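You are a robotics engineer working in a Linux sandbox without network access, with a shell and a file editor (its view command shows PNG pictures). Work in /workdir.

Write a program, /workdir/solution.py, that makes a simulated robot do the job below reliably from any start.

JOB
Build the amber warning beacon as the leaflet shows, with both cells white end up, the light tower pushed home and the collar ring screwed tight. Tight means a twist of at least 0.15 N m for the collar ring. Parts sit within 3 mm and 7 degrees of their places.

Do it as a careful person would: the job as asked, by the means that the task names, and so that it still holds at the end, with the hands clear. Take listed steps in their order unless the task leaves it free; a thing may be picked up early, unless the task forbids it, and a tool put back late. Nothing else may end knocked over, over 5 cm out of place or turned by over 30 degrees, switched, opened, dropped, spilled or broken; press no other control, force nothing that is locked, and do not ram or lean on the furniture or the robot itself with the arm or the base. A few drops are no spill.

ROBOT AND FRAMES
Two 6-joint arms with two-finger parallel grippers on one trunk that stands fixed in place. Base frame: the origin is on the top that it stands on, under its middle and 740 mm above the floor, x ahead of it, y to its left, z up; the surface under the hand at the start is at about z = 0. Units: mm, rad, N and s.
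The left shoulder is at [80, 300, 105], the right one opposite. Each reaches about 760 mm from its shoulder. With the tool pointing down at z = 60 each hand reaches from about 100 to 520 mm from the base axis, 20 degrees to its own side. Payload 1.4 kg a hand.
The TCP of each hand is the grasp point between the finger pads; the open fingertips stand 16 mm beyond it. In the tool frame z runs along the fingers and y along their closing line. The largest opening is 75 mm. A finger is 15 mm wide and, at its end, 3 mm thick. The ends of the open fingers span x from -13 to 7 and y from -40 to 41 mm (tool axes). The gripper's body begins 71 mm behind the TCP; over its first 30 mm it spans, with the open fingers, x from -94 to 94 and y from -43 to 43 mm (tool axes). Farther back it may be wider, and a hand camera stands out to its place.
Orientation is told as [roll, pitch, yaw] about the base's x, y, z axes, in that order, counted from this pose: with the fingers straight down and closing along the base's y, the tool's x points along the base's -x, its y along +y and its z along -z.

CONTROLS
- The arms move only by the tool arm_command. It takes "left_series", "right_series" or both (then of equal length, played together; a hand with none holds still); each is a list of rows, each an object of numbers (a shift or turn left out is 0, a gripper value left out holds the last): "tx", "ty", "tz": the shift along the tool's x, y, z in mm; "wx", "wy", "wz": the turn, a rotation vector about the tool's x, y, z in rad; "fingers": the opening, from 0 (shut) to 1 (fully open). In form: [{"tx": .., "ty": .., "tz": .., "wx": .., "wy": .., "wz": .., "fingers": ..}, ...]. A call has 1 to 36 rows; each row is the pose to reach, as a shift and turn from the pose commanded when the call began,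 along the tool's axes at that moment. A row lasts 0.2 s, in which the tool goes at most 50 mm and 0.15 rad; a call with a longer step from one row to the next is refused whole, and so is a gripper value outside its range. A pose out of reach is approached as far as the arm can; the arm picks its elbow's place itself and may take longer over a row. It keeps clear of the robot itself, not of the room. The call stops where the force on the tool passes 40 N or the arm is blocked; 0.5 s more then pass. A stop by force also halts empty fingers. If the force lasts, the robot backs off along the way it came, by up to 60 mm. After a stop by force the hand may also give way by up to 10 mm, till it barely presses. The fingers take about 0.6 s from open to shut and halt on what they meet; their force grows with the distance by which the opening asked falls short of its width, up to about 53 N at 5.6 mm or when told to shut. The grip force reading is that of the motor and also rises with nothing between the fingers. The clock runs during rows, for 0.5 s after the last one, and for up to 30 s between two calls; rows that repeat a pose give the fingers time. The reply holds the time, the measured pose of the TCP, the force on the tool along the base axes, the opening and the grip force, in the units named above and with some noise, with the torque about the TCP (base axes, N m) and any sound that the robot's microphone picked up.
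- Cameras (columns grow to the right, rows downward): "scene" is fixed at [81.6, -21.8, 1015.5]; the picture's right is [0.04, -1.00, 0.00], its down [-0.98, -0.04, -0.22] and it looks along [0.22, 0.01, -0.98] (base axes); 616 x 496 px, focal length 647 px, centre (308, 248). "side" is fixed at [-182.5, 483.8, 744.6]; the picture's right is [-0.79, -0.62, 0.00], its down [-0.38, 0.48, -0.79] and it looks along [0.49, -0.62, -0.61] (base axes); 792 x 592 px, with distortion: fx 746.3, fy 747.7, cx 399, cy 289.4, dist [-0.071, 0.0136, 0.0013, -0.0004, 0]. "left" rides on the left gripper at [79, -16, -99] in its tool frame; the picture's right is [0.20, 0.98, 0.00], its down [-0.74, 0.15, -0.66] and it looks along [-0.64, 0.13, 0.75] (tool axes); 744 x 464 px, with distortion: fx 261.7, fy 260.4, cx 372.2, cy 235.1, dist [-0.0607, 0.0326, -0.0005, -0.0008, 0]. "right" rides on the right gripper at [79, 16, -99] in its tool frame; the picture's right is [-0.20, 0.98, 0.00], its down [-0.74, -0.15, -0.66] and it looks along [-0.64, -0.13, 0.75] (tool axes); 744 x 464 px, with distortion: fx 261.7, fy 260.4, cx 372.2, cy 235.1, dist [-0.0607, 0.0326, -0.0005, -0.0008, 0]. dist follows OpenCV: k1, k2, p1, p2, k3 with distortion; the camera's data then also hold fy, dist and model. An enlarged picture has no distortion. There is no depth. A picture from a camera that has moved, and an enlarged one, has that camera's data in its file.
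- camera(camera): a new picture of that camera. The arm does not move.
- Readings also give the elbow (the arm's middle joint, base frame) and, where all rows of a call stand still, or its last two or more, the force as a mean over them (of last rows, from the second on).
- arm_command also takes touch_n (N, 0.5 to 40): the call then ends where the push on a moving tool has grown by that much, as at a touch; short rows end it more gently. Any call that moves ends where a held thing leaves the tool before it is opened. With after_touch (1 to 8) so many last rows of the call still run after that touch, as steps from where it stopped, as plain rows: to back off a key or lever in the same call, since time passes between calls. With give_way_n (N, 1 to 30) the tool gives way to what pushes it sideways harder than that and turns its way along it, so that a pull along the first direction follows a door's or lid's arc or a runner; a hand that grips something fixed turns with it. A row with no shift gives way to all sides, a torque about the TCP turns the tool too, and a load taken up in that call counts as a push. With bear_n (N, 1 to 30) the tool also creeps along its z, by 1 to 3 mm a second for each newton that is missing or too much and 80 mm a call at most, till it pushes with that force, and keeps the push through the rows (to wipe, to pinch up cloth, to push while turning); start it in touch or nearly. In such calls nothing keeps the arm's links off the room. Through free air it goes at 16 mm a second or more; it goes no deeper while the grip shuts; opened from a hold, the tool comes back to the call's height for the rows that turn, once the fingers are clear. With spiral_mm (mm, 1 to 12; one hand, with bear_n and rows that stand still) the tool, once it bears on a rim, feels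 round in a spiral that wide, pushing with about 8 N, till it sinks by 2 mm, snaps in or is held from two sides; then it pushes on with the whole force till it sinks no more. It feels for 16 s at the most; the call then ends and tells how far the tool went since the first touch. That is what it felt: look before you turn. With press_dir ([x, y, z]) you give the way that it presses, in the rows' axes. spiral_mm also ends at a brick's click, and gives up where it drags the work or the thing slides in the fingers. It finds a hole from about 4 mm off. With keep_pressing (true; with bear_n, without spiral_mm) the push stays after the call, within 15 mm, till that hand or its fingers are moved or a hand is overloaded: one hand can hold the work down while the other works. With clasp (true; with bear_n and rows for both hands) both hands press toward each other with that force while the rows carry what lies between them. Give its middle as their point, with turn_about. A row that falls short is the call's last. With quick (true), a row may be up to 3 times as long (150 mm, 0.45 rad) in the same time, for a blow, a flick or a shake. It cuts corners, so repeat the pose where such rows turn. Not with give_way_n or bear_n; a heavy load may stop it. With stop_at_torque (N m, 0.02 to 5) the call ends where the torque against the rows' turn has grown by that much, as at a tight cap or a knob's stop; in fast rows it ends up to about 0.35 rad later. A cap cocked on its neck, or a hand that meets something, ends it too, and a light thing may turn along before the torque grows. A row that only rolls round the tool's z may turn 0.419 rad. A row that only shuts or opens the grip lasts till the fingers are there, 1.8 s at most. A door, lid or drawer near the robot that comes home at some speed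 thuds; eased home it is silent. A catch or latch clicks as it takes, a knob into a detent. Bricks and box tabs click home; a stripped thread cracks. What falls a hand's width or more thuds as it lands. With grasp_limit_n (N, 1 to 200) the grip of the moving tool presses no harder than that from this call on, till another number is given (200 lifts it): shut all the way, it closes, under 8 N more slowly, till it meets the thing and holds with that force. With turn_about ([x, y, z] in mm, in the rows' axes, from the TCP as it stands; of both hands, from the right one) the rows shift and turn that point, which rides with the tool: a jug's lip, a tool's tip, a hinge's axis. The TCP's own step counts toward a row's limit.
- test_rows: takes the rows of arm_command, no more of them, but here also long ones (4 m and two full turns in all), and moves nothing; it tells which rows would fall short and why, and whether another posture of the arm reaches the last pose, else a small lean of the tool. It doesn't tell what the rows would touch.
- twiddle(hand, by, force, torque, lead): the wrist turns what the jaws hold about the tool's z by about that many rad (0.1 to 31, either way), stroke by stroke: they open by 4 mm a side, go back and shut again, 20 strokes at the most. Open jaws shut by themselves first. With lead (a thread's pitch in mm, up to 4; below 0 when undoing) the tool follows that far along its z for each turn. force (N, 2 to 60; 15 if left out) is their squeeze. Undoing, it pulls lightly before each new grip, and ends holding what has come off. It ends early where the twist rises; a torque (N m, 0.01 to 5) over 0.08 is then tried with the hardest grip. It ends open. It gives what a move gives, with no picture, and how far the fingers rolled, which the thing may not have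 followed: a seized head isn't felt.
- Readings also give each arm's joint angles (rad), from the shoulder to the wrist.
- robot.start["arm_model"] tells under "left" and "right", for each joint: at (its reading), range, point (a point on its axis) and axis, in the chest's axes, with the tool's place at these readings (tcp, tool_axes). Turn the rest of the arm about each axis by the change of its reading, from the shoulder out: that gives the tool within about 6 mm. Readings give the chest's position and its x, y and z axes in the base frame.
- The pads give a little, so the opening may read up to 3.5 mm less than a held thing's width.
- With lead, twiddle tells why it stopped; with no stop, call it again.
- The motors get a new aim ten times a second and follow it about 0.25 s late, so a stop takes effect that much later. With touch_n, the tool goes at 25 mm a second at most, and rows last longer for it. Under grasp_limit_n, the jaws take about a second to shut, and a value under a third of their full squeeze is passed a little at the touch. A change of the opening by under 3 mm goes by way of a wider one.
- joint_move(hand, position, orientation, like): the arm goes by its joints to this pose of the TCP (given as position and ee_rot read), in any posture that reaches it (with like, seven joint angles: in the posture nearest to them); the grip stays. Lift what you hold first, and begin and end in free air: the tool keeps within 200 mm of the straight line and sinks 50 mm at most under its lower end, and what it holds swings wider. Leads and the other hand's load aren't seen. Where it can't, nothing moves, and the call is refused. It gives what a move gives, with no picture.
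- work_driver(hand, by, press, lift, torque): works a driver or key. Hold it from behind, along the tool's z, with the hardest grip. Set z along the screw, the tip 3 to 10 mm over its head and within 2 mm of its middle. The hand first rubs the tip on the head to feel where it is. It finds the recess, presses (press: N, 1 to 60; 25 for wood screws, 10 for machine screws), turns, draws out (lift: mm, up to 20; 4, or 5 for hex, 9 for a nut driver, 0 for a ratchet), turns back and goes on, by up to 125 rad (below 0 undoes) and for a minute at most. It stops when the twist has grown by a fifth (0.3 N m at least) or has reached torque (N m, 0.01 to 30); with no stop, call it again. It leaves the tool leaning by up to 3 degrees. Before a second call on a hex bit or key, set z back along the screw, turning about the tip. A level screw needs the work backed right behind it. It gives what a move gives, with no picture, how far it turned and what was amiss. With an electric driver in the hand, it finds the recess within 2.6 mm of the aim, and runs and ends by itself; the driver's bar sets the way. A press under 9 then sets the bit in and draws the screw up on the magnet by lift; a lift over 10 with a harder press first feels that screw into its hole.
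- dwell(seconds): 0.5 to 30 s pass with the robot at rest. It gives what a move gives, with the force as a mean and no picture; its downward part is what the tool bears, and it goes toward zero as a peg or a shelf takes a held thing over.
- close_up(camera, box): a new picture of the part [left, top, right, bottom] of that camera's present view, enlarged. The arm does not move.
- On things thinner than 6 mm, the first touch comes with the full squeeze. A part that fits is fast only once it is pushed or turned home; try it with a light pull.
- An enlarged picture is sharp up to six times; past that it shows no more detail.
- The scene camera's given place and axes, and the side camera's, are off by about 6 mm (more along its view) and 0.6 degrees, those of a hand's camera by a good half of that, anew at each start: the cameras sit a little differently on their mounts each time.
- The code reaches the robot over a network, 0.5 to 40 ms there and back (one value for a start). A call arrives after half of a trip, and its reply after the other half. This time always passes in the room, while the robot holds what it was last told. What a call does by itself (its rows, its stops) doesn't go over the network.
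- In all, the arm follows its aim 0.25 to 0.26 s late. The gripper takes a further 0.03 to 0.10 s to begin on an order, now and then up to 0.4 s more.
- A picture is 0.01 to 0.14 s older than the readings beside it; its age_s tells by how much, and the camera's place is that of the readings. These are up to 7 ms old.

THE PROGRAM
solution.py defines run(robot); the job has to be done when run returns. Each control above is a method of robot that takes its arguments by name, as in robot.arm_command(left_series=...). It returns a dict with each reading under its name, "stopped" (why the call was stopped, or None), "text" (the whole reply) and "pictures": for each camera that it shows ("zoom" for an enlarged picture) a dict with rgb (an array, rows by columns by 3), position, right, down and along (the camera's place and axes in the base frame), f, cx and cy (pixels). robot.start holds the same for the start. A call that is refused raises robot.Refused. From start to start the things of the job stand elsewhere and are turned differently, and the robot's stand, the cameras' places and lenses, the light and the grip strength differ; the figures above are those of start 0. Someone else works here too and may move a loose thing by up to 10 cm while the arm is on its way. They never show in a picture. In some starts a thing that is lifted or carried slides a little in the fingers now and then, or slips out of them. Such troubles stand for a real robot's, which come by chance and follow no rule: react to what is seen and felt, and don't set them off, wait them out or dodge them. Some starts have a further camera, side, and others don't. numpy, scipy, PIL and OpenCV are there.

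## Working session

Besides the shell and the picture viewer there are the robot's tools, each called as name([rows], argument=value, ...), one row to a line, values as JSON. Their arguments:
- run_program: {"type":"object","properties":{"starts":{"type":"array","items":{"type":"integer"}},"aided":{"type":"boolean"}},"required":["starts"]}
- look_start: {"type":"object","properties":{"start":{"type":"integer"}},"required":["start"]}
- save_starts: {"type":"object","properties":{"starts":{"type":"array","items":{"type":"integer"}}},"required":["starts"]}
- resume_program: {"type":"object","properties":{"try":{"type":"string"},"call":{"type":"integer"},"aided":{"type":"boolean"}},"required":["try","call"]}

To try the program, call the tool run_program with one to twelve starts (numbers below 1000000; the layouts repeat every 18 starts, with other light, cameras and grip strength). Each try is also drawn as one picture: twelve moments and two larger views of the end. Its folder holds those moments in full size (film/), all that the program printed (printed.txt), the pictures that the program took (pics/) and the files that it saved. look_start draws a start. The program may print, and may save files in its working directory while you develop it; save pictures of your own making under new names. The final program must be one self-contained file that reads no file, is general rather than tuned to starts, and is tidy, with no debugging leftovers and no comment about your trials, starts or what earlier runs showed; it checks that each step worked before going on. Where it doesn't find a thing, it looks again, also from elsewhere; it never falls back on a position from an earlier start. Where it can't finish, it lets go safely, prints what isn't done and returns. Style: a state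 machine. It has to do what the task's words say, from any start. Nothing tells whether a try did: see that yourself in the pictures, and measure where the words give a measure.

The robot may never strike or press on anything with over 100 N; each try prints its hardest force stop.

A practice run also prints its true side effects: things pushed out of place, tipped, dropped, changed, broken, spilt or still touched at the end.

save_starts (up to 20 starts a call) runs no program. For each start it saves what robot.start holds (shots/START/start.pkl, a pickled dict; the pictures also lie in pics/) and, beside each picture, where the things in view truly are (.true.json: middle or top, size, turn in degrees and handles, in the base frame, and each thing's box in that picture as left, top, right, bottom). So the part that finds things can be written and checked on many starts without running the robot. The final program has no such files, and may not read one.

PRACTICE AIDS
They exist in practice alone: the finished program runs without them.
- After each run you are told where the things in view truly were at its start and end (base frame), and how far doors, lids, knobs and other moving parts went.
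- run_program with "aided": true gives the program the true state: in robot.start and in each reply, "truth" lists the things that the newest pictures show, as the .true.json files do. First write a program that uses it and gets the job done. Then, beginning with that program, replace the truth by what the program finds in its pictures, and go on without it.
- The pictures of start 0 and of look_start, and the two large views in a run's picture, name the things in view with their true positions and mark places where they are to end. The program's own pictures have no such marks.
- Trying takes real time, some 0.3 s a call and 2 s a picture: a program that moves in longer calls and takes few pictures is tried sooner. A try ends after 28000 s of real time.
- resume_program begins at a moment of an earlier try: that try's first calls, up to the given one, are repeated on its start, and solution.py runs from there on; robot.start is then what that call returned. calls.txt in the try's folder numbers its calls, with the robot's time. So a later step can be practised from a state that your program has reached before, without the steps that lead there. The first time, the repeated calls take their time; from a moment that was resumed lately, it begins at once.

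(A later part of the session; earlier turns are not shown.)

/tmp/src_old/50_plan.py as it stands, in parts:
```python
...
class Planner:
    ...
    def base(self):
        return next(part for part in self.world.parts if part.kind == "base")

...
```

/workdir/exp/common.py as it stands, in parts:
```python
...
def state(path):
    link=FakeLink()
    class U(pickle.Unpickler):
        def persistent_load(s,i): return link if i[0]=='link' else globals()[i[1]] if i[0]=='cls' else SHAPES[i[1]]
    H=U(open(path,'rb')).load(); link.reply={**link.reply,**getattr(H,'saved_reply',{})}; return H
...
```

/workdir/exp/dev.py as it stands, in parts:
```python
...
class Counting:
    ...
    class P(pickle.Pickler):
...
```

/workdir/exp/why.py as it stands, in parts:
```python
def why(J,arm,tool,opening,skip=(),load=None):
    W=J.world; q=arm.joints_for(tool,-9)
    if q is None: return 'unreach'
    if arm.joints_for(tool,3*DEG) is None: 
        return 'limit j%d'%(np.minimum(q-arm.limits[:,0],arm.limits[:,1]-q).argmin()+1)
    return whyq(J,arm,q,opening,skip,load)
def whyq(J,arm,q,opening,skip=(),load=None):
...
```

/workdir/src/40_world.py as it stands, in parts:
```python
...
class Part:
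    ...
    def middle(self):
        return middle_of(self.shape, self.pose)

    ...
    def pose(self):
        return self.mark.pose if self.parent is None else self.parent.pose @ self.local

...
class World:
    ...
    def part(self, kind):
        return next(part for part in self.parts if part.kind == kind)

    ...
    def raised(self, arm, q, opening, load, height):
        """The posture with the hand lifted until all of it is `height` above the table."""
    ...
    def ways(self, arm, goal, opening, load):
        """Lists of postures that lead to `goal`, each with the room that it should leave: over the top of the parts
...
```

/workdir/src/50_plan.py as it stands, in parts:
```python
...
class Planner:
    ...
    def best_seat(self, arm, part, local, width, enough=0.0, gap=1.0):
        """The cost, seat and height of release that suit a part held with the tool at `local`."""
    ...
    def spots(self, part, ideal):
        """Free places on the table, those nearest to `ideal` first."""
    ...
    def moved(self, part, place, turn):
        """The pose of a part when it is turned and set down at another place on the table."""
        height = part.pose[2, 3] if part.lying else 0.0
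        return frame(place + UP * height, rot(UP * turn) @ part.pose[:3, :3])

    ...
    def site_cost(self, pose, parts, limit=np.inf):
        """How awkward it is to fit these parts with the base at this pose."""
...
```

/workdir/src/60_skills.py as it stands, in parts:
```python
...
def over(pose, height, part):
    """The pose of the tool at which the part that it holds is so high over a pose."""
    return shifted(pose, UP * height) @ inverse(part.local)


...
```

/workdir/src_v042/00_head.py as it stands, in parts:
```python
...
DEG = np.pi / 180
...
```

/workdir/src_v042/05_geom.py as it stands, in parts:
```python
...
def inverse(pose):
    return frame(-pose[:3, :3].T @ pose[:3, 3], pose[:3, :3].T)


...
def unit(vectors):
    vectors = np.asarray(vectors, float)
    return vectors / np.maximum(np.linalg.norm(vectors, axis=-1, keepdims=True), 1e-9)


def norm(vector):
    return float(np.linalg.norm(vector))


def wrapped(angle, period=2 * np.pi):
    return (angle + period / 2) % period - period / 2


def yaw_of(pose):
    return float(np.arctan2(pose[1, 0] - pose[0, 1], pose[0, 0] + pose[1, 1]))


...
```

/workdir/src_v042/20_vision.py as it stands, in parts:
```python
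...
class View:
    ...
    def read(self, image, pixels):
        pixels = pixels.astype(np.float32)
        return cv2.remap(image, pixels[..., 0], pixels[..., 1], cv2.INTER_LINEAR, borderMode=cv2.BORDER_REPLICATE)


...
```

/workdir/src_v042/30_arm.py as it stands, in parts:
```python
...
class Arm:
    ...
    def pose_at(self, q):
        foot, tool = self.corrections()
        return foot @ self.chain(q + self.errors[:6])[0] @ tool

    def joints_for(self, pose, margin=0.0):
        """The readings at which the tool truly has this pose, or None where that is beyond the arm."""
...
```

```bash
cd /workdir && cat > exp/a29.py <<'E'
exec(open('/workdir/exp/common.py').read()); exec(open('/workdir/exp/why.py').read())
J=state('/workdir/runs/043_start156/state_213.pkl'); W=J.world; arm=W.arms[0]; part=arm.held
print([(p.kind,p.middle[:2].round()) for p in W.parts],'wall',W.obstacles[1].shape.solids[0].high[1], 'foot',arm.foot)
cost,seat,rel=J.planner.best_seat(arm,part,inverse(part.local),arm.opening,gap=0.4); print(cost)
goal=arm.joints_for(over(W.base.pose@seat,22,part)); load=(part.shape,part.local); op=arm.opening
print('from',(arm.joints/DEG).round(),arm.pose[:3,3].round(),whyq(J,arm,arm.joints,op,load=load),'| to',(goal/DEG).round(),arm.pose_at(goal)[:3,3].round(),whyq(J,arm,goal,op,load=load))
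for wp,room in itertools.islice(W.ways(arm,goal,op,load),5):
    steps=np.vstack([np.linspace(a,b,int(np.abs(b-a).max()/.04)+2)[1:] for a,b in zip([arm.joints]+wp,wp)]); r=[W.room(arm,q,op,load) for q in steps]; i=int(np.argmin(r))
    print('  %d/%d'%(i,len(steps)),(steps[i]/DEG).round(),arm.pose_at(steps[i])[:3,3].round(),whyq(J,arm,steps[i],op,load=load))
for q in np.linspace(arm.joints,goal,12): print((q/DEG).round(),whyq(J,arm,W.raised(arm,q,op,load,110),op,load=load))
J=state('/workdir/runs/043_start156/state_43.pkl'); W=J.world; P=J.planner; base=W.base; parts=J.waiting
print([(p.kind,p.middle[:2].round()) for p in W.parts]); print('here',P.site_cost(base.pose,parts))
foot,here=W.arms[0].foot,base.pose[:3,3]*[1,1,0]; ideal=foot+unit((here-foot)*[1,1,0])*285
for place in P.spots(base,ideal)[:240:12]:
    print(place[:2],round(norm((place-foot)[:2])),[round(P.site_cost(P.moved(base,place,wrapped(np.arctan2(*(place-foot)[1::-1])+side-yaw_of(base.pose),np.pi)),parts),1) for side in (-30*DEG,30*DEG)])
E
OMP_NUM_THREADS=1 python exp/a29.py
```

```text
[('base', array([ 130., -120.])), ('cell', array([ 129., -111.])), ('cell', array([ 131., -129.])), ('board', array([ 130., -120.])), ('tower', array([ 367., -354.])), ('seal', array([293., -12.])), ('lens', array([ 334., -241.])), ('collar', array([ 204., -227.])), ('holder', array([293., -12.]))] wall -548.0 foot [  60.1 -300.1  105. ]
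0.4390052556840399
from [ -23.   14.  110.   61.  -34. -103.] [ 365. -364.   39.] wall 22 clutter 59 | to [123.  -4. 137.  75.  49. -54.] [ 119. -122.  118.] board 14 base 17
  57/69 [100.  -2. 132.  74.  36. -61.] [ 162. -146.   95.] pole -18 board 4
  60/74 [100.  -4. 128.  80.  36. -61.] [ 162. -145.  118.] pole -19 board 23
  61/78 [ 98.  -5. 123.  84.  35. -62.] [ 165. -141.  139.] pole -21 board 33
  64/81 [100.  -7. 116.  85.  36. -61.] [ 156. -114.  167.] pole -35 board 61
  68/89 [100.  -7. 106.  85.  36. -61.] [150. -82. 201.] pole -49 clutter 86
[ -23.   14.  110.   61.  -34. -103.] wall 23 clutter 59
[-10.  13. 112.  62. -27. -98.] lens 49 clutter 67
[  4.  11. 115.  64. -19. -94.] lens 50 clutter 75
[ 17.   9. 117.  65. -11. -89.] lens 55 clutter 79
[ 30.   8. 120.  66.  -4. -85.] lens 54 clutter 82
[ 43.   6. 122.  67.   4. -80.] lens 63 clutter 86
[ 57.   4. 124.  69.  11. -76.] board 71 base 74
[ 70.   3. 127.  70.  19. -71.] board 58 base 63
[ 83.   1. 129.  71.  27. -67.] pole 27 board 45
[ 96.  -1. 132.  72.  34. -63.] pole -19 board 37
[109.  -2. 134.  74.  42. -58.] pole 2 board 40
[123.  -4. 137.  75.  49. -54.] pole 39 board 50
[('base', array([110., -79.])), ('cell', array([441., -54.])), ('cell', array([452.,  21.])), ('board', array([ 408., -192.])), ('tower', array([ 299., -340.])), ('seal', array([293., -12.])), ('lens', array([ 334., -241.])), ('collar', array([ 205., -227.])), ('holder', array([294., -12.]))]
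here 9.538762106901542
[130. -15.] 294 [np.float64(4.8), inf]
[145.  15.] 326 [np.float64(2.9), inf]
[175. -45.] 280 [np.float64(2.7), inf]
[175.  30.] 350 [np.float64(3.1), inf]
[175. -90.] 239 [np.float64(2.6), inf]
[ 130. -120.] 193 [np.float64(2.6), np.float64(2.3)]
[130.  90.] 396 [np.float64(4.6), inf]
[175.  90.] 407 [np.float64(4.8), inf]
[160. 105.] 417 [np.float64(4.9), inf]
[190. 105.] 425 [np.float64(5.1), np.float64(11.6)]
[235.  90.] 428 [np.float64(5.2), np.float64(8.0)]
[250. 105.] 447 [inf, inf]
[ 280. -150.] 266 [np.float64(2.7), np.float64(2.6)]
[310. 105.] 476 [inf, inf]
[370.  45.] 464 [inf, inf]
[400.  45.] 484 [inf, inf]
[ 220. -315.] 161 [np.float64(11.3), np.float64(5.1)]
[ 220. -345.] 166 [inf, np.float64(4.9)]
[ 205. -375.] 163 [inf, np.float64(5.1)]
[ 385. -300.] 325 [np.float64(2.8), np.float64(2.7)]
```

```bash
cd /workdir && grep -c "" runs/0{29,33,35,36,42,43}_start*/log.txt | wc -l; for f in runs/0{29,33,35,36,42,43}_start*/log.txt; do grep -B8 "SETBACK.*left the tool" $f | grep "INSERT\|PUT_DOWN\|PICK\|SETBACK" | cut -c1-150 | sed "s#^#${f:5:12} #"; done; awk -F'[][ ]' '$2>=360 && $2<=400' runs/042_start163/log.txt | grep -v "  off" | cut -c1-170 | head -50
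```

```text
37
036_start146 [193 320s] INSERT right cell 3
036_start146 [194 321s] !! SETBACK fit the right arm did not get there: stopped in row 1 (right hand): the held thing left the tool; the commanded pose is now the 
042_start163 [375 510s] INSERT right collar 1
042_start163 [376 513s] !! SETBACK fit the right arm did not get there: stopped in row 9 (right hand): the held thing left the tool; the commanded pose is now the 
043_start161 [228 308s] INSERT right seal 22
043_start161 [229 312s] !! SETBACK fit the right arm did not get there: stopped in row 13 (right hand): the held thing left the tool; the commanded pose is now the
043_start165 [241 344s] INSERT right seal 28
043_start165 [242 348s] !! SETBACK fit the right arm did not get there: stopped in row 13 (right hand): the held thing left the tool; the commanded pose is now the
043_start169 [322 432s] !! SETBACK fit the right hand did not get there: stopped in row 5 (right hand): the held thing left the tool; the commanded pose is now the
[360 493s] look base q 0.91 n 137 moved [-0.06 -0.27  0.08] [ 0.1 -0.1 -0. ] sd [1.5 1.5 1.4] -> [ 294.8 -133.6    0.1] yaw 6.0 tilt 0.3
[360 493s] look lens q 0.90 n 92 moved [0.14 0.07 0.03] [ 0.2 -0.3 -0. ] sd [2.1 1.5 2.5] -> [ 295.4 -133.1   50.1] yaw -24.1 tilt 1.0
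[361 495s]    arm r 2  F [0.1, -0.9, -0.5] T [0.01, 0.05, 0.04] w 55.5 0.2  
[362 495s]    arm r 1 {'grasp_limit_n': 200} F [-0.2, -0.1, -0.1] T [0.02, 0.01, -0.03] w 55.5 0.1  
[363 497s]    arm r 5  F [-0.4, -0.2, -0.2] T [-0.01, -0.03, -0.01] w 55.5 0.0  
[363 497s] STATE 363 check
[363 497s] == CHECK lens
[363 497s] INSPECT base lens
[364 498s]    arm r 4  F [2.4, 0.6, 1.9] T [-0.01, 0.03, 0.03] w 74.9 0.0  
[365 498s] look base q 0.85 n 135 moved [0.49 0.47 1.12] [ 0.1 -0.3  0. ] sd [2.2 2.2 1.5] -> [ 295.4 -132.9    1.1] yaw 6.0 tilt 0.3
[365 498s] look lens q 0.91 n 115 moved [ 0.28  0.32 -1.36] [ 0.4 -0.7 -0. ] sd [1. 1. 2.] -> [ 295.4 -132.6   49.8] yaw -24.0 tilt 1.1
[365 498s] STATE 365 fetch
[365 498s] == FETCH collar
[365 498s] DIRECT collar
[365 498s] direct => (np.float64(0.25), ('right', 0, 'skew 0', 1, False)) cpu 0.4
[365 498s] PICK right collar 
[366 504s]    arm r 19  F [0.5, 1.6, 0.7] T [-0.03, 0.04, 0.06] w 74.9 0.1  
[367 504s] look collar q 0.86 n 157 moved [0.32 0.5  0.01] [-0.3  0.1 -0. ] sd [1.6 1.6 1.5] -> [ 206.8 -329.5    0. ] yaw 1.0 tilt 0.3
[368 505s]    arm r 2  F [0.4, 0.3, -0.2] T [0.01, 0.02, 0.01] w 74.9 0.0  
[369 505s] look collar q 0.90 n 163 moved [-0.04 -0.09  0.38] [-0.3  0.1 -0. ] sd [1.5 1.5 1.5] -> [ 206.7 -329.8    0.4] yaw 2.0 tilt 0.4
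[370 506s]    arm r 2  F [0.0, -0.3, 1.0] T [-0.01, 0.0, -0.02] w 74.9 0.0  
[371 506s] look collar q 0.87 n 159 moved [0.01 0.48 0.18] [-0.3  0.2 -0. ] sd [1.5 1.5 1.5] -> [ 206.8 -329.1    0.2] yaw 2.2 tilt 0.5
[372 508s]    arm r 2  F [-0.6, 0.2, 0.3] T [0.01, 0.02, -0.01] w 63.1 0.0  
[373 509s]    arm r 1 {'grasp_limit_n': 20} F [-0.7, -0.7, 0.4] T [0.0, 0.01, -0.01] w 57.4 19.1  
[374 510s]    arm r 4  F [0.7, 0.3, -1.1] T [0.03, -0.02, 0.0] w 57.4 18.4  
[375 510s] look collar q 0.97 n 154 moved [ 0.36 -0.71 -1.18] [-0.6 -0.3  0. ] sd [1.4 2.2 2.5] -> [ 206.  -330.    22.1] yaw 2.6 tilt 0.8
[375 510s] STATE 375 fit
[375 510s] == FIT collar
[375 510s] INSERT right collar 1
[376 513s]    arm r 21  F [2.1, 0.7, 0.7] T [0.01, -0.01, -0.01] w 33.4 0.1 stopped in row 9 (right hand): the held thing left the tool; the commanded pose is now the mea
[376 513s] !! SETBACK fit the right arm did not get there: stopped in row 9 (right hand): the held thing left the tool; the commanded pose is now the measured one | sweep
[376 513s] == RECOVER collar
[377 514s]    arm r 2  F [0.5, -0.3, 0.5] T [0.0, 0.03, -0.02] w 62.3 0.1  
[378 515s]    arm r 1 {'grasp_limit_n': 200} F [0.7, 0.8, 0.2] T [0.0, 0.01, 0.03] w 62.3 0.1  
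[378 515s] == MEASURE collar
[378 515s] INSPECT collar
[379 517s]    arm r 8  F [0.2, -0.7, 0.7] T [0.01, -0.01, -0.01] w 74.9 0.0  
[380 517s] look collar q 0.05 n 9 moved [  1.53 -13.59   0.06] [-0.  0. -0.] sd [12.2 12.1  1.5] -> [ 252.4 -323.1    0.1] yaw 23.3 tilt 0.1
[381 520s]    arm r 9  F [-0.2, 1.1, 1.0] T [0.0, -0.02, 0.02] w 74.9 0.2  
[382 520s] look collar q 0.04 n 8 moved [ 0.48 -3.33  0.21] [-0.1  0.1 -0. ] sd [12.5 12.4  1.6] -> [ 251.4 -312.8    0.2] yaw 23.3 tilt 0.2
[383 523s]    arm r 8  F [0.3, 1.4, 0.5] T [0.02, 0.0, -0.03] w 74.9 0.0  
[384 523s] look collar q 0.05 n 10 moved [-25.48   7.18   0.02] [0. 0. 0.] sd [13.3 13.2  1.8] -> [ 225.4 -302.3    0. ] yaw 23.3 tilt 0.0
[384 523s] !! SETBACK measure the collar is not where it was expected | inspect:1819 < g:2455 < measure:2225 < g:2505
[384 523s] == RECOVER collar
[384 523s] STATE 384 search
[384 523s] == SEARCH collar
[389 523s] scan scene cpu 1 found [] lost ['collar']
[391 528s]    arm r 13  F [-0.4, -2.1, -1.0] T [-0.01, -0.04, 0.03] w 74.9 0.2  
[396 528s] scan scene cpu 1 found [] lost ['collar']
[398 532s]    arm r 10  F [0.6, 0.9, 1.0] T [-0.06, 0.01, 0.01] w 74.9 0.0  
```

```bash
cd /workdir && cat src/50_plan.py
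```

```text
# ---------------------------------------------------------------- choosing grasps and places

class Handling:
    """How a kind of part is taken and put in: its width, the height of the fingertips above its foot (`lying`: along
    it), how much wider the fingers open to take it and to leave it, and their force. On the way down it is lined up
    at the heights `stops` above its seat, it could catch on a rim at `entry`, and it is let go at one of `releases`."""

    def __init__(self, width, tips, spare, clear, force, stops=(), entry=None, releases=(0,), lying=None):
        self.width, self.tips, self.spare, self.clear, self.force = width, tips, spare, clear, force
        self.stops, self.entry, self.releases, self.lying = stops, entry, releases, lying


HANDLING = {
    "base": Handling(54.6, 22.0, 20, 20, 25),
    "cell": Handling(15.0, 18.0, 16, 4.5, 20, (26, 18), NECK_TOP - WELL_FLOOR, (3, 7, 10), lying=19.5),
    "board": Handling(12.0, 4.6, 16, 5, 20, (20, 11), POST_TIP - POST_SHOULDER),
    "tower": Handling(13.0, 14.0, 16, 5, 30, (22, 12.5), None, (3,), lying=10.5),
    "seal": Handling(4.4, 1.3, 14, 3.2, 38, (64, 30), None, (22, 28)),
    "lens": Handling(44.0, 22.0, 20, 12, 15, (62, 24, 7), 3.3, lying=42.0),
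    "collar": Handling(58.5, 8.0, 16, 13, 35, (72, 44, 14), 10, (1,)),
}
PINCH_WIDTH, PINCH_DEPTH, PINCH_LIFT, SLAB_SPOT = 49.7, 6.3, 20.0, np.array([80.0, 0, HOLDER_TOP])
TIP_EDGE, TIP_HALF = np.array([1.15, 0, FINGERTIP]), 5.85
YAWS, SKEWS, HOVER = np.arange(24) * 15 * DEG, np.array([0, -13, 13, -26, 26]) * DEG, 25.0


class Grasp:
    """The pose of the tool in a part's frame, at the `approach` and (`local`) once the closing fingers have turned
    the part by `skew`. Grasps of one `family` lead to the same choice of poses at the seat."""

    def __init__(self, part, tip, yaw, pitch, width, cost, family, skew=0.0):
        turn = rot(UP * yaw) @ rot([0, pitch, 0]) @ TOOL_DOWN
        tool = frame(tip + UP * TIP_HALF * abs(np.sin(pitch)) - turn @ TIP_EDGE, turn)
        self.local, self.width, self.family = inverse(part.pose) @ tool, width, family
        self.approach = inverse(part.pose) @ upright(tip, skew) @ frame(-tip) @ tool
        self.cost = cost + 12 * max(abs(self.local[2, 1]) - 0.05, 0) + 5 * abs(skew)
        handling, self.span = HANDLING[part.kind], width + 26 * abs(skew)
        self.opening = min(self.span + (handling.clear if part.parent else handling.spare), FULL_OPENING)
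        self.rise = max(part.points[:, 2].max() - tip[2], 0) + 14


def grasps(part, final=False):
    """The ways of taking a part as it is or, if `final`, for putting it on its seat. The seal ring is taken by its
    wall; round its boss there is no room for that, and it is pinched from outside."""
    handling, pose, skews = HANDLING[part.kind], part.pose, [0.0] if part.parent else SKEWS
    if part.lying:
        footward = np.arctan2(-pose[1, 2], -pose[0, 2])
        tip = apply(pose, UP * handling.lying) * [1, 1, 0] + UP * max(pose[2, 3] - 5.0, 1.8)
        return [Grasp(part, tip, footward + back * np.pi, pitch * DEG, handling.width,
                      abs(pitch - (35 if back else -35)) / 30 + 3 * back, (back, pitch), skew)
                for skew in skews for back in (0, 1) for pitch in (-35, -30, -24, -18, -12, -6, 0, 12, 24, 30, 35)]
    tip, pitches = pose[:3, 3] + UP * handling.tips, (0, -12, -24, -35, 15)
    if part.on_boss and not final:
        tip[2] = max(pose[2, 3] - PINCH_DEPTH, HOLDER_TOP + 1.3)
        return [Grasp(part, tip, yaw, pitch * DEG, PINCH_WIDTH, abs(pitch) / 25, (yaw, pitch)) for yaw in YAWS for pitch in pitches]
    if part.kind == "seal":
        return [Grasp(part, apply(pose @ upright(0 * UP, yaw), [0, side * SEAL_WALL, handling.tips]), yaw_of(pose) + yaw,
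                      pitch * DEG, handling.width, abs(pitch) / 15, (side, pitch))
                for yaw in YAWS for side in (-1, 1) for pitch in pitches]
    if part.kind in ("board", "tower"):
        widths = (12.0, 17.0) if part.kind == "board" else (13.0, 13.0)
        return [Grasp(part, tip, yaw_of(pose) + k * np.pi / 2, pitch * DEG, widths[k % 2], abs(pitch) / 25, (k, pitch), skew)
                for skew in skews for k in range(4) for pitch in pitches]
    return [Grasp(part, tip, yaw_of(pose) + yaw, pitch * DEG, handling.width, abs(pitch) / 25,
                  (yaw, pitch) if part.shape.period else pitch) for yaw in YAWS for pitch in pitches]


class Plan:
    """An arm takes a part by `grasp` and puts it at `seat` on the base, or else down at `spot` on the table."""

    def __init__(self, arm, grasp, seat=None, release=0.0, spot=None):
        self.arm, self.grasp, self.seat, self.release, self.spot = arm, grasp, seat, release, spot


class Planner:
    def __init__(self, world):
        self.world, self.arms, self.base = world, world.arms, world.base

    def strain(self, arm, tool, opening, gap, load=None, skip=()):
        """How awkward a pose of the tool is; infinite where it is out of reach or nearer than `gap` to anything.
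        Postures near those in which something went wrong count as more awkward."""
        q = arm.joints_for(tool, 3 * DEG)
        if q is None or lowest(self.world.hand(arm, q, opening)) < 1.2:
            return np.inf
        room = self.world.room(arm, q, opening, load, skip)
        if room < gap:
            return np.inf
        return (2 * max(0, 1 - arm.slack(q) / (20 * DEG)) ** 2 + 2 * max(0, 1 - room / (4 * gap)) ** 2
                + 0.15 * abs(q[5]) + 0.15 * abs(q[4])
                + sum(np.exp(-norm(q - failed) ** 2 / 0.1) for other, failed in self.world.shunned if other is arm))

    def pick_cost(self, arm, part, tool, grasp):
        """The fingertips may come close to what the part rests on, be that the base or the holder."""
        gap, skip = 0.5 if part.parent else 3.0, [part]
        if part.kind == "seal" and (part.on_boss or self.strain(arm, tool, grasp.opening, 0.5, skip=skip) < np.inf):
            skip.append(self.world.holder)
        cost = grasp.cost + self.strain(arm, tool, grasp.opening, gap, skip=skip)
        if cost < np.inf:
            cost += 0.3 * self.strain(arm, shifted(tool, UP * grasp.rise), grasp.opening, 1.5 * gap, skip=skip)
            cost += self.screening(part, tool @ inverse(grasp.local), (tool @ arm.mount)[:3, 3])
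        return cost

    def screening(self, part, pose, eye):
        """How much it counts that other things hide a part at this pose from an eye."""
        centre, shares = apply(pose, part.shape.cloud.mean(0)), np.linspace(0.3, 0.9, 12)
        line = eye + shares[:, None] * (centre - eye)
        gaps = [(other.shape.distance(apply(inverse(other.pose), line)) / shares).min()
                for other in self.world.around(part, centre) if not carried_by(part, [other, other.parent])
                and not carried_by(other, [part]) and (part.kind, other.kind) != ("seal", "holder")]
        return float(np.clip(2 - min(gaps, default=np.inf) / 5, 0, 3))

    def seats(self, part):
        """Where a part may go, in the base's frame."""
        fitted = [other for other in self.world.parts if other.fitted]
        if part.kind == "cell":
            taken = [other.local[0, 3] for other in fitted if other.kind == "cell"]
            places = [(x, 0, WELL_FLOOR) for x in (-WELL_X, WELL_X) if all(abs(x - other) > 5 for other in taken)]
        else:
            places = [(0, 0, SEAT_HEIGHTS[part.kind])]
        return [upright(place, yaw) for place in places for yaw in ((0, np.pi) if part.shape.period else YAWS)]

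    def best_seat(self, arm, part, local, width, enough=0.0, gap=1.0):
        """The cost, seat and height of release that suit a part held with the tool at `local`."""
        handling, best = HANDLING[part.kind], (np.inf, None, None)
        opening = min(width + handling.clear, FULL_OPENING)
        for seat, (rank, release) in itertools.product(self.seats(part), enumerate(handling.releases)):
            tool = self.base.pose @ seat @ local
            cost = 0.5 * rank
            if cost < best[0]:
                cost += self.strain(arm, shifted(tool, UP * release), opening, gap, skip=[part])
            if cost < best[0]:
                cost += 0.3 * self.strain(arm, shifted(tool, UP * handling.stops[0]), opening, 2 * gap, skip=[part])
            if cost < best[0]:
                best = cost, seat, release
            if best[0] < enough:
                break
        return best

    def picks(self, part, arms):
        """The best way of taking a part for each arm and family of grasps, as (cost, arm, grasp), best first."""
        best = {}
        for arm, grasp in itertools.product(arms, grasps(part)):
            cost = self.pick_cost(arm, part, part.pose @ grasp.approach, grasp) + arm.handicap
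            if cost < best.get((arm, grasp.family), [np.inf])[0]:
                best[arm, grasp.family] = cost, arm, grasp
        return sorted(best.values(), key=first)

    def direct(self, part):
        """The best plan that takes a part from where it is to its seat, if there is one."""
        best = np.inf, None
        for cost, arm, grasp in self.picks(part, self.arms):
            if cost < best[0]:
                more, seat, release = self.best_seat(arm, part, grasp.local, grasp.width)
                if cost + more < best[0]:
                    best = cost + more, Plan(arm, grasp, seat, release)
        return best

    def spots(self, part, ideal):
        """Free places on the table, those nearest to `ideal` first."""
        reach = np.linalg.norm(part.points[:, :2] - part.pose[:2, 3], axis=1).max()
        places = np.array([(x, y, 2.0) for x in range(130, 421, 15) for y in range(-480, 121, 15)], float)
        for thing in self.world.fixtures + self.world.obstacles + self.world.parts:
            if not carried_by(thing, [part]):
                places = places[thing.shape.distance(apply(inverse(thing.pose), places)) > reach + thing.margin + 20]
        return places[np.argsort(np.linalg.norm(places[:, :2] - ideal[:2], axis=1))] * [1, 1, 0]

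    def moved(self, part, place, turn):
        """The pose of a part when it is turned and set down at another place on the table."""
        height = part.pose[2, 3] if part.lying else 0.0
        return frame(place + UP * height, rot(UP * turn) @ part.pose[:3, :3])

    def finals(self, part, within=0.0):
        """The grasps by which a part can be put on its seat, as (cost, arm, grasp): the best, and all within so much."""
        options = [(grasp.cost + arm.handicap, arm, grasp) for arm, grasp in itertools.product(self.arms, grasps(part, True))]
        seat_costs, found, best = {}, [], np.inf
        for cost, arm, grasp in sorted(options, key=first):
            if cost > best + within:
                break
            if (arm, grasp.family) not in seat_costs:
                seat_costs[arm, grasp.family] = self.best_seat(arm, part, grasp.local, grasp.width, enough=0.5)[0]
            found.append((cost + seat_costs[arm, grasp.family], arm, grasp))
            best = min(best, found[-1][0])
        return sorted((item for item in found if item[0] < min(best + within + 1e-6, np.inf)), key=first)

    def carry(self, part, picks, pose, limit):
        """The best of these picks by which a part can also be set down at `pose`, as a plan."""
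        costs = [(cost + self.pick_cost(arm, part, pose @ grasp.local, grasp) - grasp.cost, arm, grasp)
                 for cost, arm, grasp in picks]
        cost, arm, grasp = min(costs, key=first, default=(np.inf, None, None))
        return Plan(arm, grasp, spot=pose) if cost < np.inf and cost < picks[0][0] + limit else None

    def staged(self, part):
        """A plan that sets a part down where and how it can be taken straight to its seat, if there is one."""
        finals, picks = self.finals(part, 0.3), self.picks(part, self.arms)[:4]
        finals = finals[::max(1, len(finals) // 6)]
        for limit in (0.8, 2.0, 6.0) if finals and picks else ():
            foot = finals[0][1].foot
            ideal = foot + unit((part.pose[:3, 3] - foot) * [1, 1, 0]) * 310
            for place, turn in itertools.product(self.spots(part, ideal)[:120:4], sorted(wrapped(YAWS), key=abs)):
                pose = self.moved(part, place, turn)
                if any(self.pick_cost(arm, part, pose @ grasp.local, grasp) < grasp.cost + limit for _, arm, grasp in finals):
                    plan = self.carry(part, picks, pose, limit)
                    if plan:
                        return plan
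        return None

    def unseating(self, part):
        """A plan that takes the seal ring from its boss straight across to the holder's slab, or else to the table."""
        holder, picks = self.world.holder, self.picks(part, self.arms)[:30]
        slab = [] if holder.lost else [apply(holder.pose, SLAB_SPOT)]
        for limit, place in itertools.product((2.5, 6.0), slab + list(self.spots(part, part.middle)[:40:4])):
            shift = place + UP * (PINCH_DEPTH + 2.7) - part.pose[:3, 3]
            way = [share * shift * [1, 1, 0] + UP * PINCH_LIFT for share in (0.25, 0.5, 0.75, 1)] + [shift]
            for cost, arm, grasp in picks:
                tools = (shifted(part.pose @ grasp.local, step) for step in way)
                if all(cost + self.strain(arm, tool, grasp.opening, 3, skip=[part, holder]) < picks[0][0] + limit for tool in tools):
                    return Plan(arm, grasp, spot=shifted(part.pose, shift))
        return None

    def aside(self, arm, part):
        """A free place at which the held part can be laid down, or else be let go as it is, close to the table."""
        spots = self.spots(part, arm.foot + unit((part.middle - arm.foot) * [1, 1, 0]) * 300)[:160:8]
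        as_held, opening = shifted(part.pose, -UP * part.points[:, 2].min()), min(arm.opening + 12, FULL_OPENING)
        postures = [posture for posture in POSTURES[part.kind] if posture[2, 3] < 10] + [as_held]
        for posture, drop, place, yaw in itertools.product(postures, (0, 4, 10), spots, YAWS):
            spot = shifted(posed(part.shape, posture, place, yaw), UP * drop)
            if all(self.strain(arm, shifted(spot, UP * height) @ inverse(part.local), opening, 3, skip=[part]) < 2
                   for height in (0, HOVER)):
                return spot
        raise Setback(f"no place to lay the {part.kind} down")

    def astride(self, yaw, tips, base=None):
        """The tool pointing down along the beacon's axis, with the fingertips at this height."""
        turn, base = rot(UP * yaw) @ TOOL_DOWN, self.base.pose if base is None else base
        return frame(apply(base, UP * tips) - turn @ TIP_EDGE, turn)

    def outward(self, arm):
        return float(np.arctan2(*(self.base.pose[:3, 3] - arm.foot)[1::-1]))

    def free_yaws(self, arm):
        """The longest run of yaws, in clockwise order, through which the hand can turn astride the beacon."""
        yaws = self.outward(arm) + np.arange(120, -121, -6) * DEG
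        runs = itertools.groupby(yaws, lambda yaw: self.strain(arm, self.astride(yaw, 45), 72, 8, skip=[self.base]) < np.inf)
        return max((list(run) for free, run in runs if free), key=len, default=[])

    def stroke(self, arm):
        yaws = self.free_yaws(arm)
        if len(yaws) < 12:
            raise Setback("no room to turn the hand about the beacon")
        return yaws

    def hemmed_in(self, part):
        """Whether there is no easy way to take a part."""
        return all(self.pick_cost(arm, part, part.pose @ grasp.approach, grasp) > grasp.cost + 2.5
                   for arm, grasp in itertools.product(self.arms, grasps(part)))

    def site_cost(self, pose, parts, limit=np.inf):
        """How awkward it is to fit these parts with the base at this pose."""
        base, mark = self.base, self.base.mark
        base.mark = Landmark(pose, NUDGED)
        strokes = len(self.free_yaws(self.arms[0]))
        total = 4 * max(0, 1 - strokes / 34) if strokes > 15 else np.inf
        for part in sorted(parts, key=lambda part: not part.lying):
            if total < limit:
                total += min(map(first, self.finals(part)), default=np.inf) + 8 * self.hemmed_in(part)
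        base.mark = mark
        return total

    def site(self, parts):
        """A plan that sets the base where these parts are easier to fit; None if it stands well enough."""
        base, picks = self.base, self.picks(self.base, self.arms)
        best = self.site_cost(base.pose, parts) - 1.2, None
        if not picks or best[0] < 0.4 * len(parts) - 1.2:
            return None
        foot, here = self.arms[0].foot, base.pose[:3, 3] * [1, 1, 0]
        ideal = foot + unit((here - foot) * [1, 1, 0]) * 285
        for place, side in itertools.product([here, *self.spots(base, ideal)[:240:6]], (-30 * DEG, 30 * DEG)):
            turn = wrapped(np.arctan2(*(place - foot)[1::-1]) + side - yaw_of(base.pose), np.pi)
            pose, effort = self.moved(base, place, turn), norm(place - here) / 300
            cost = effort + self.site_cost(pose, parts, best[0] - effort)
            plan = self.carry(base, picks[:12], pose, 2.0) if cost < best[0] else None
            if plan:
                best = cost, plan
        return best[1]

    def viewpoints(self, arm, part, yaws=(0, -0.7, 0.7, -1.4, 1.4)):
        """Poses of the tool from which the hand's camera sees a part well, the best first."""
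        target = part.middle + UP * self.world.top(part)
        outward = np.arctan2(*(target - arm.foot)[1::-1])
        for gap, yaw, pitch in itertools.product((40, 60, 85), yaws, (0, -18, -35, -50)):
            turn = rot(UP * (outward + yaw)) @ rot([0, pitch * DEG, 0]) @ TOOL_DOWN
            tool = frame(target - turn @ [12, 0, FINGERTIP + gap], turn)
            if self.strain(arm, tool, FULL_OPENING, 12) < 3:
                yield tool
```

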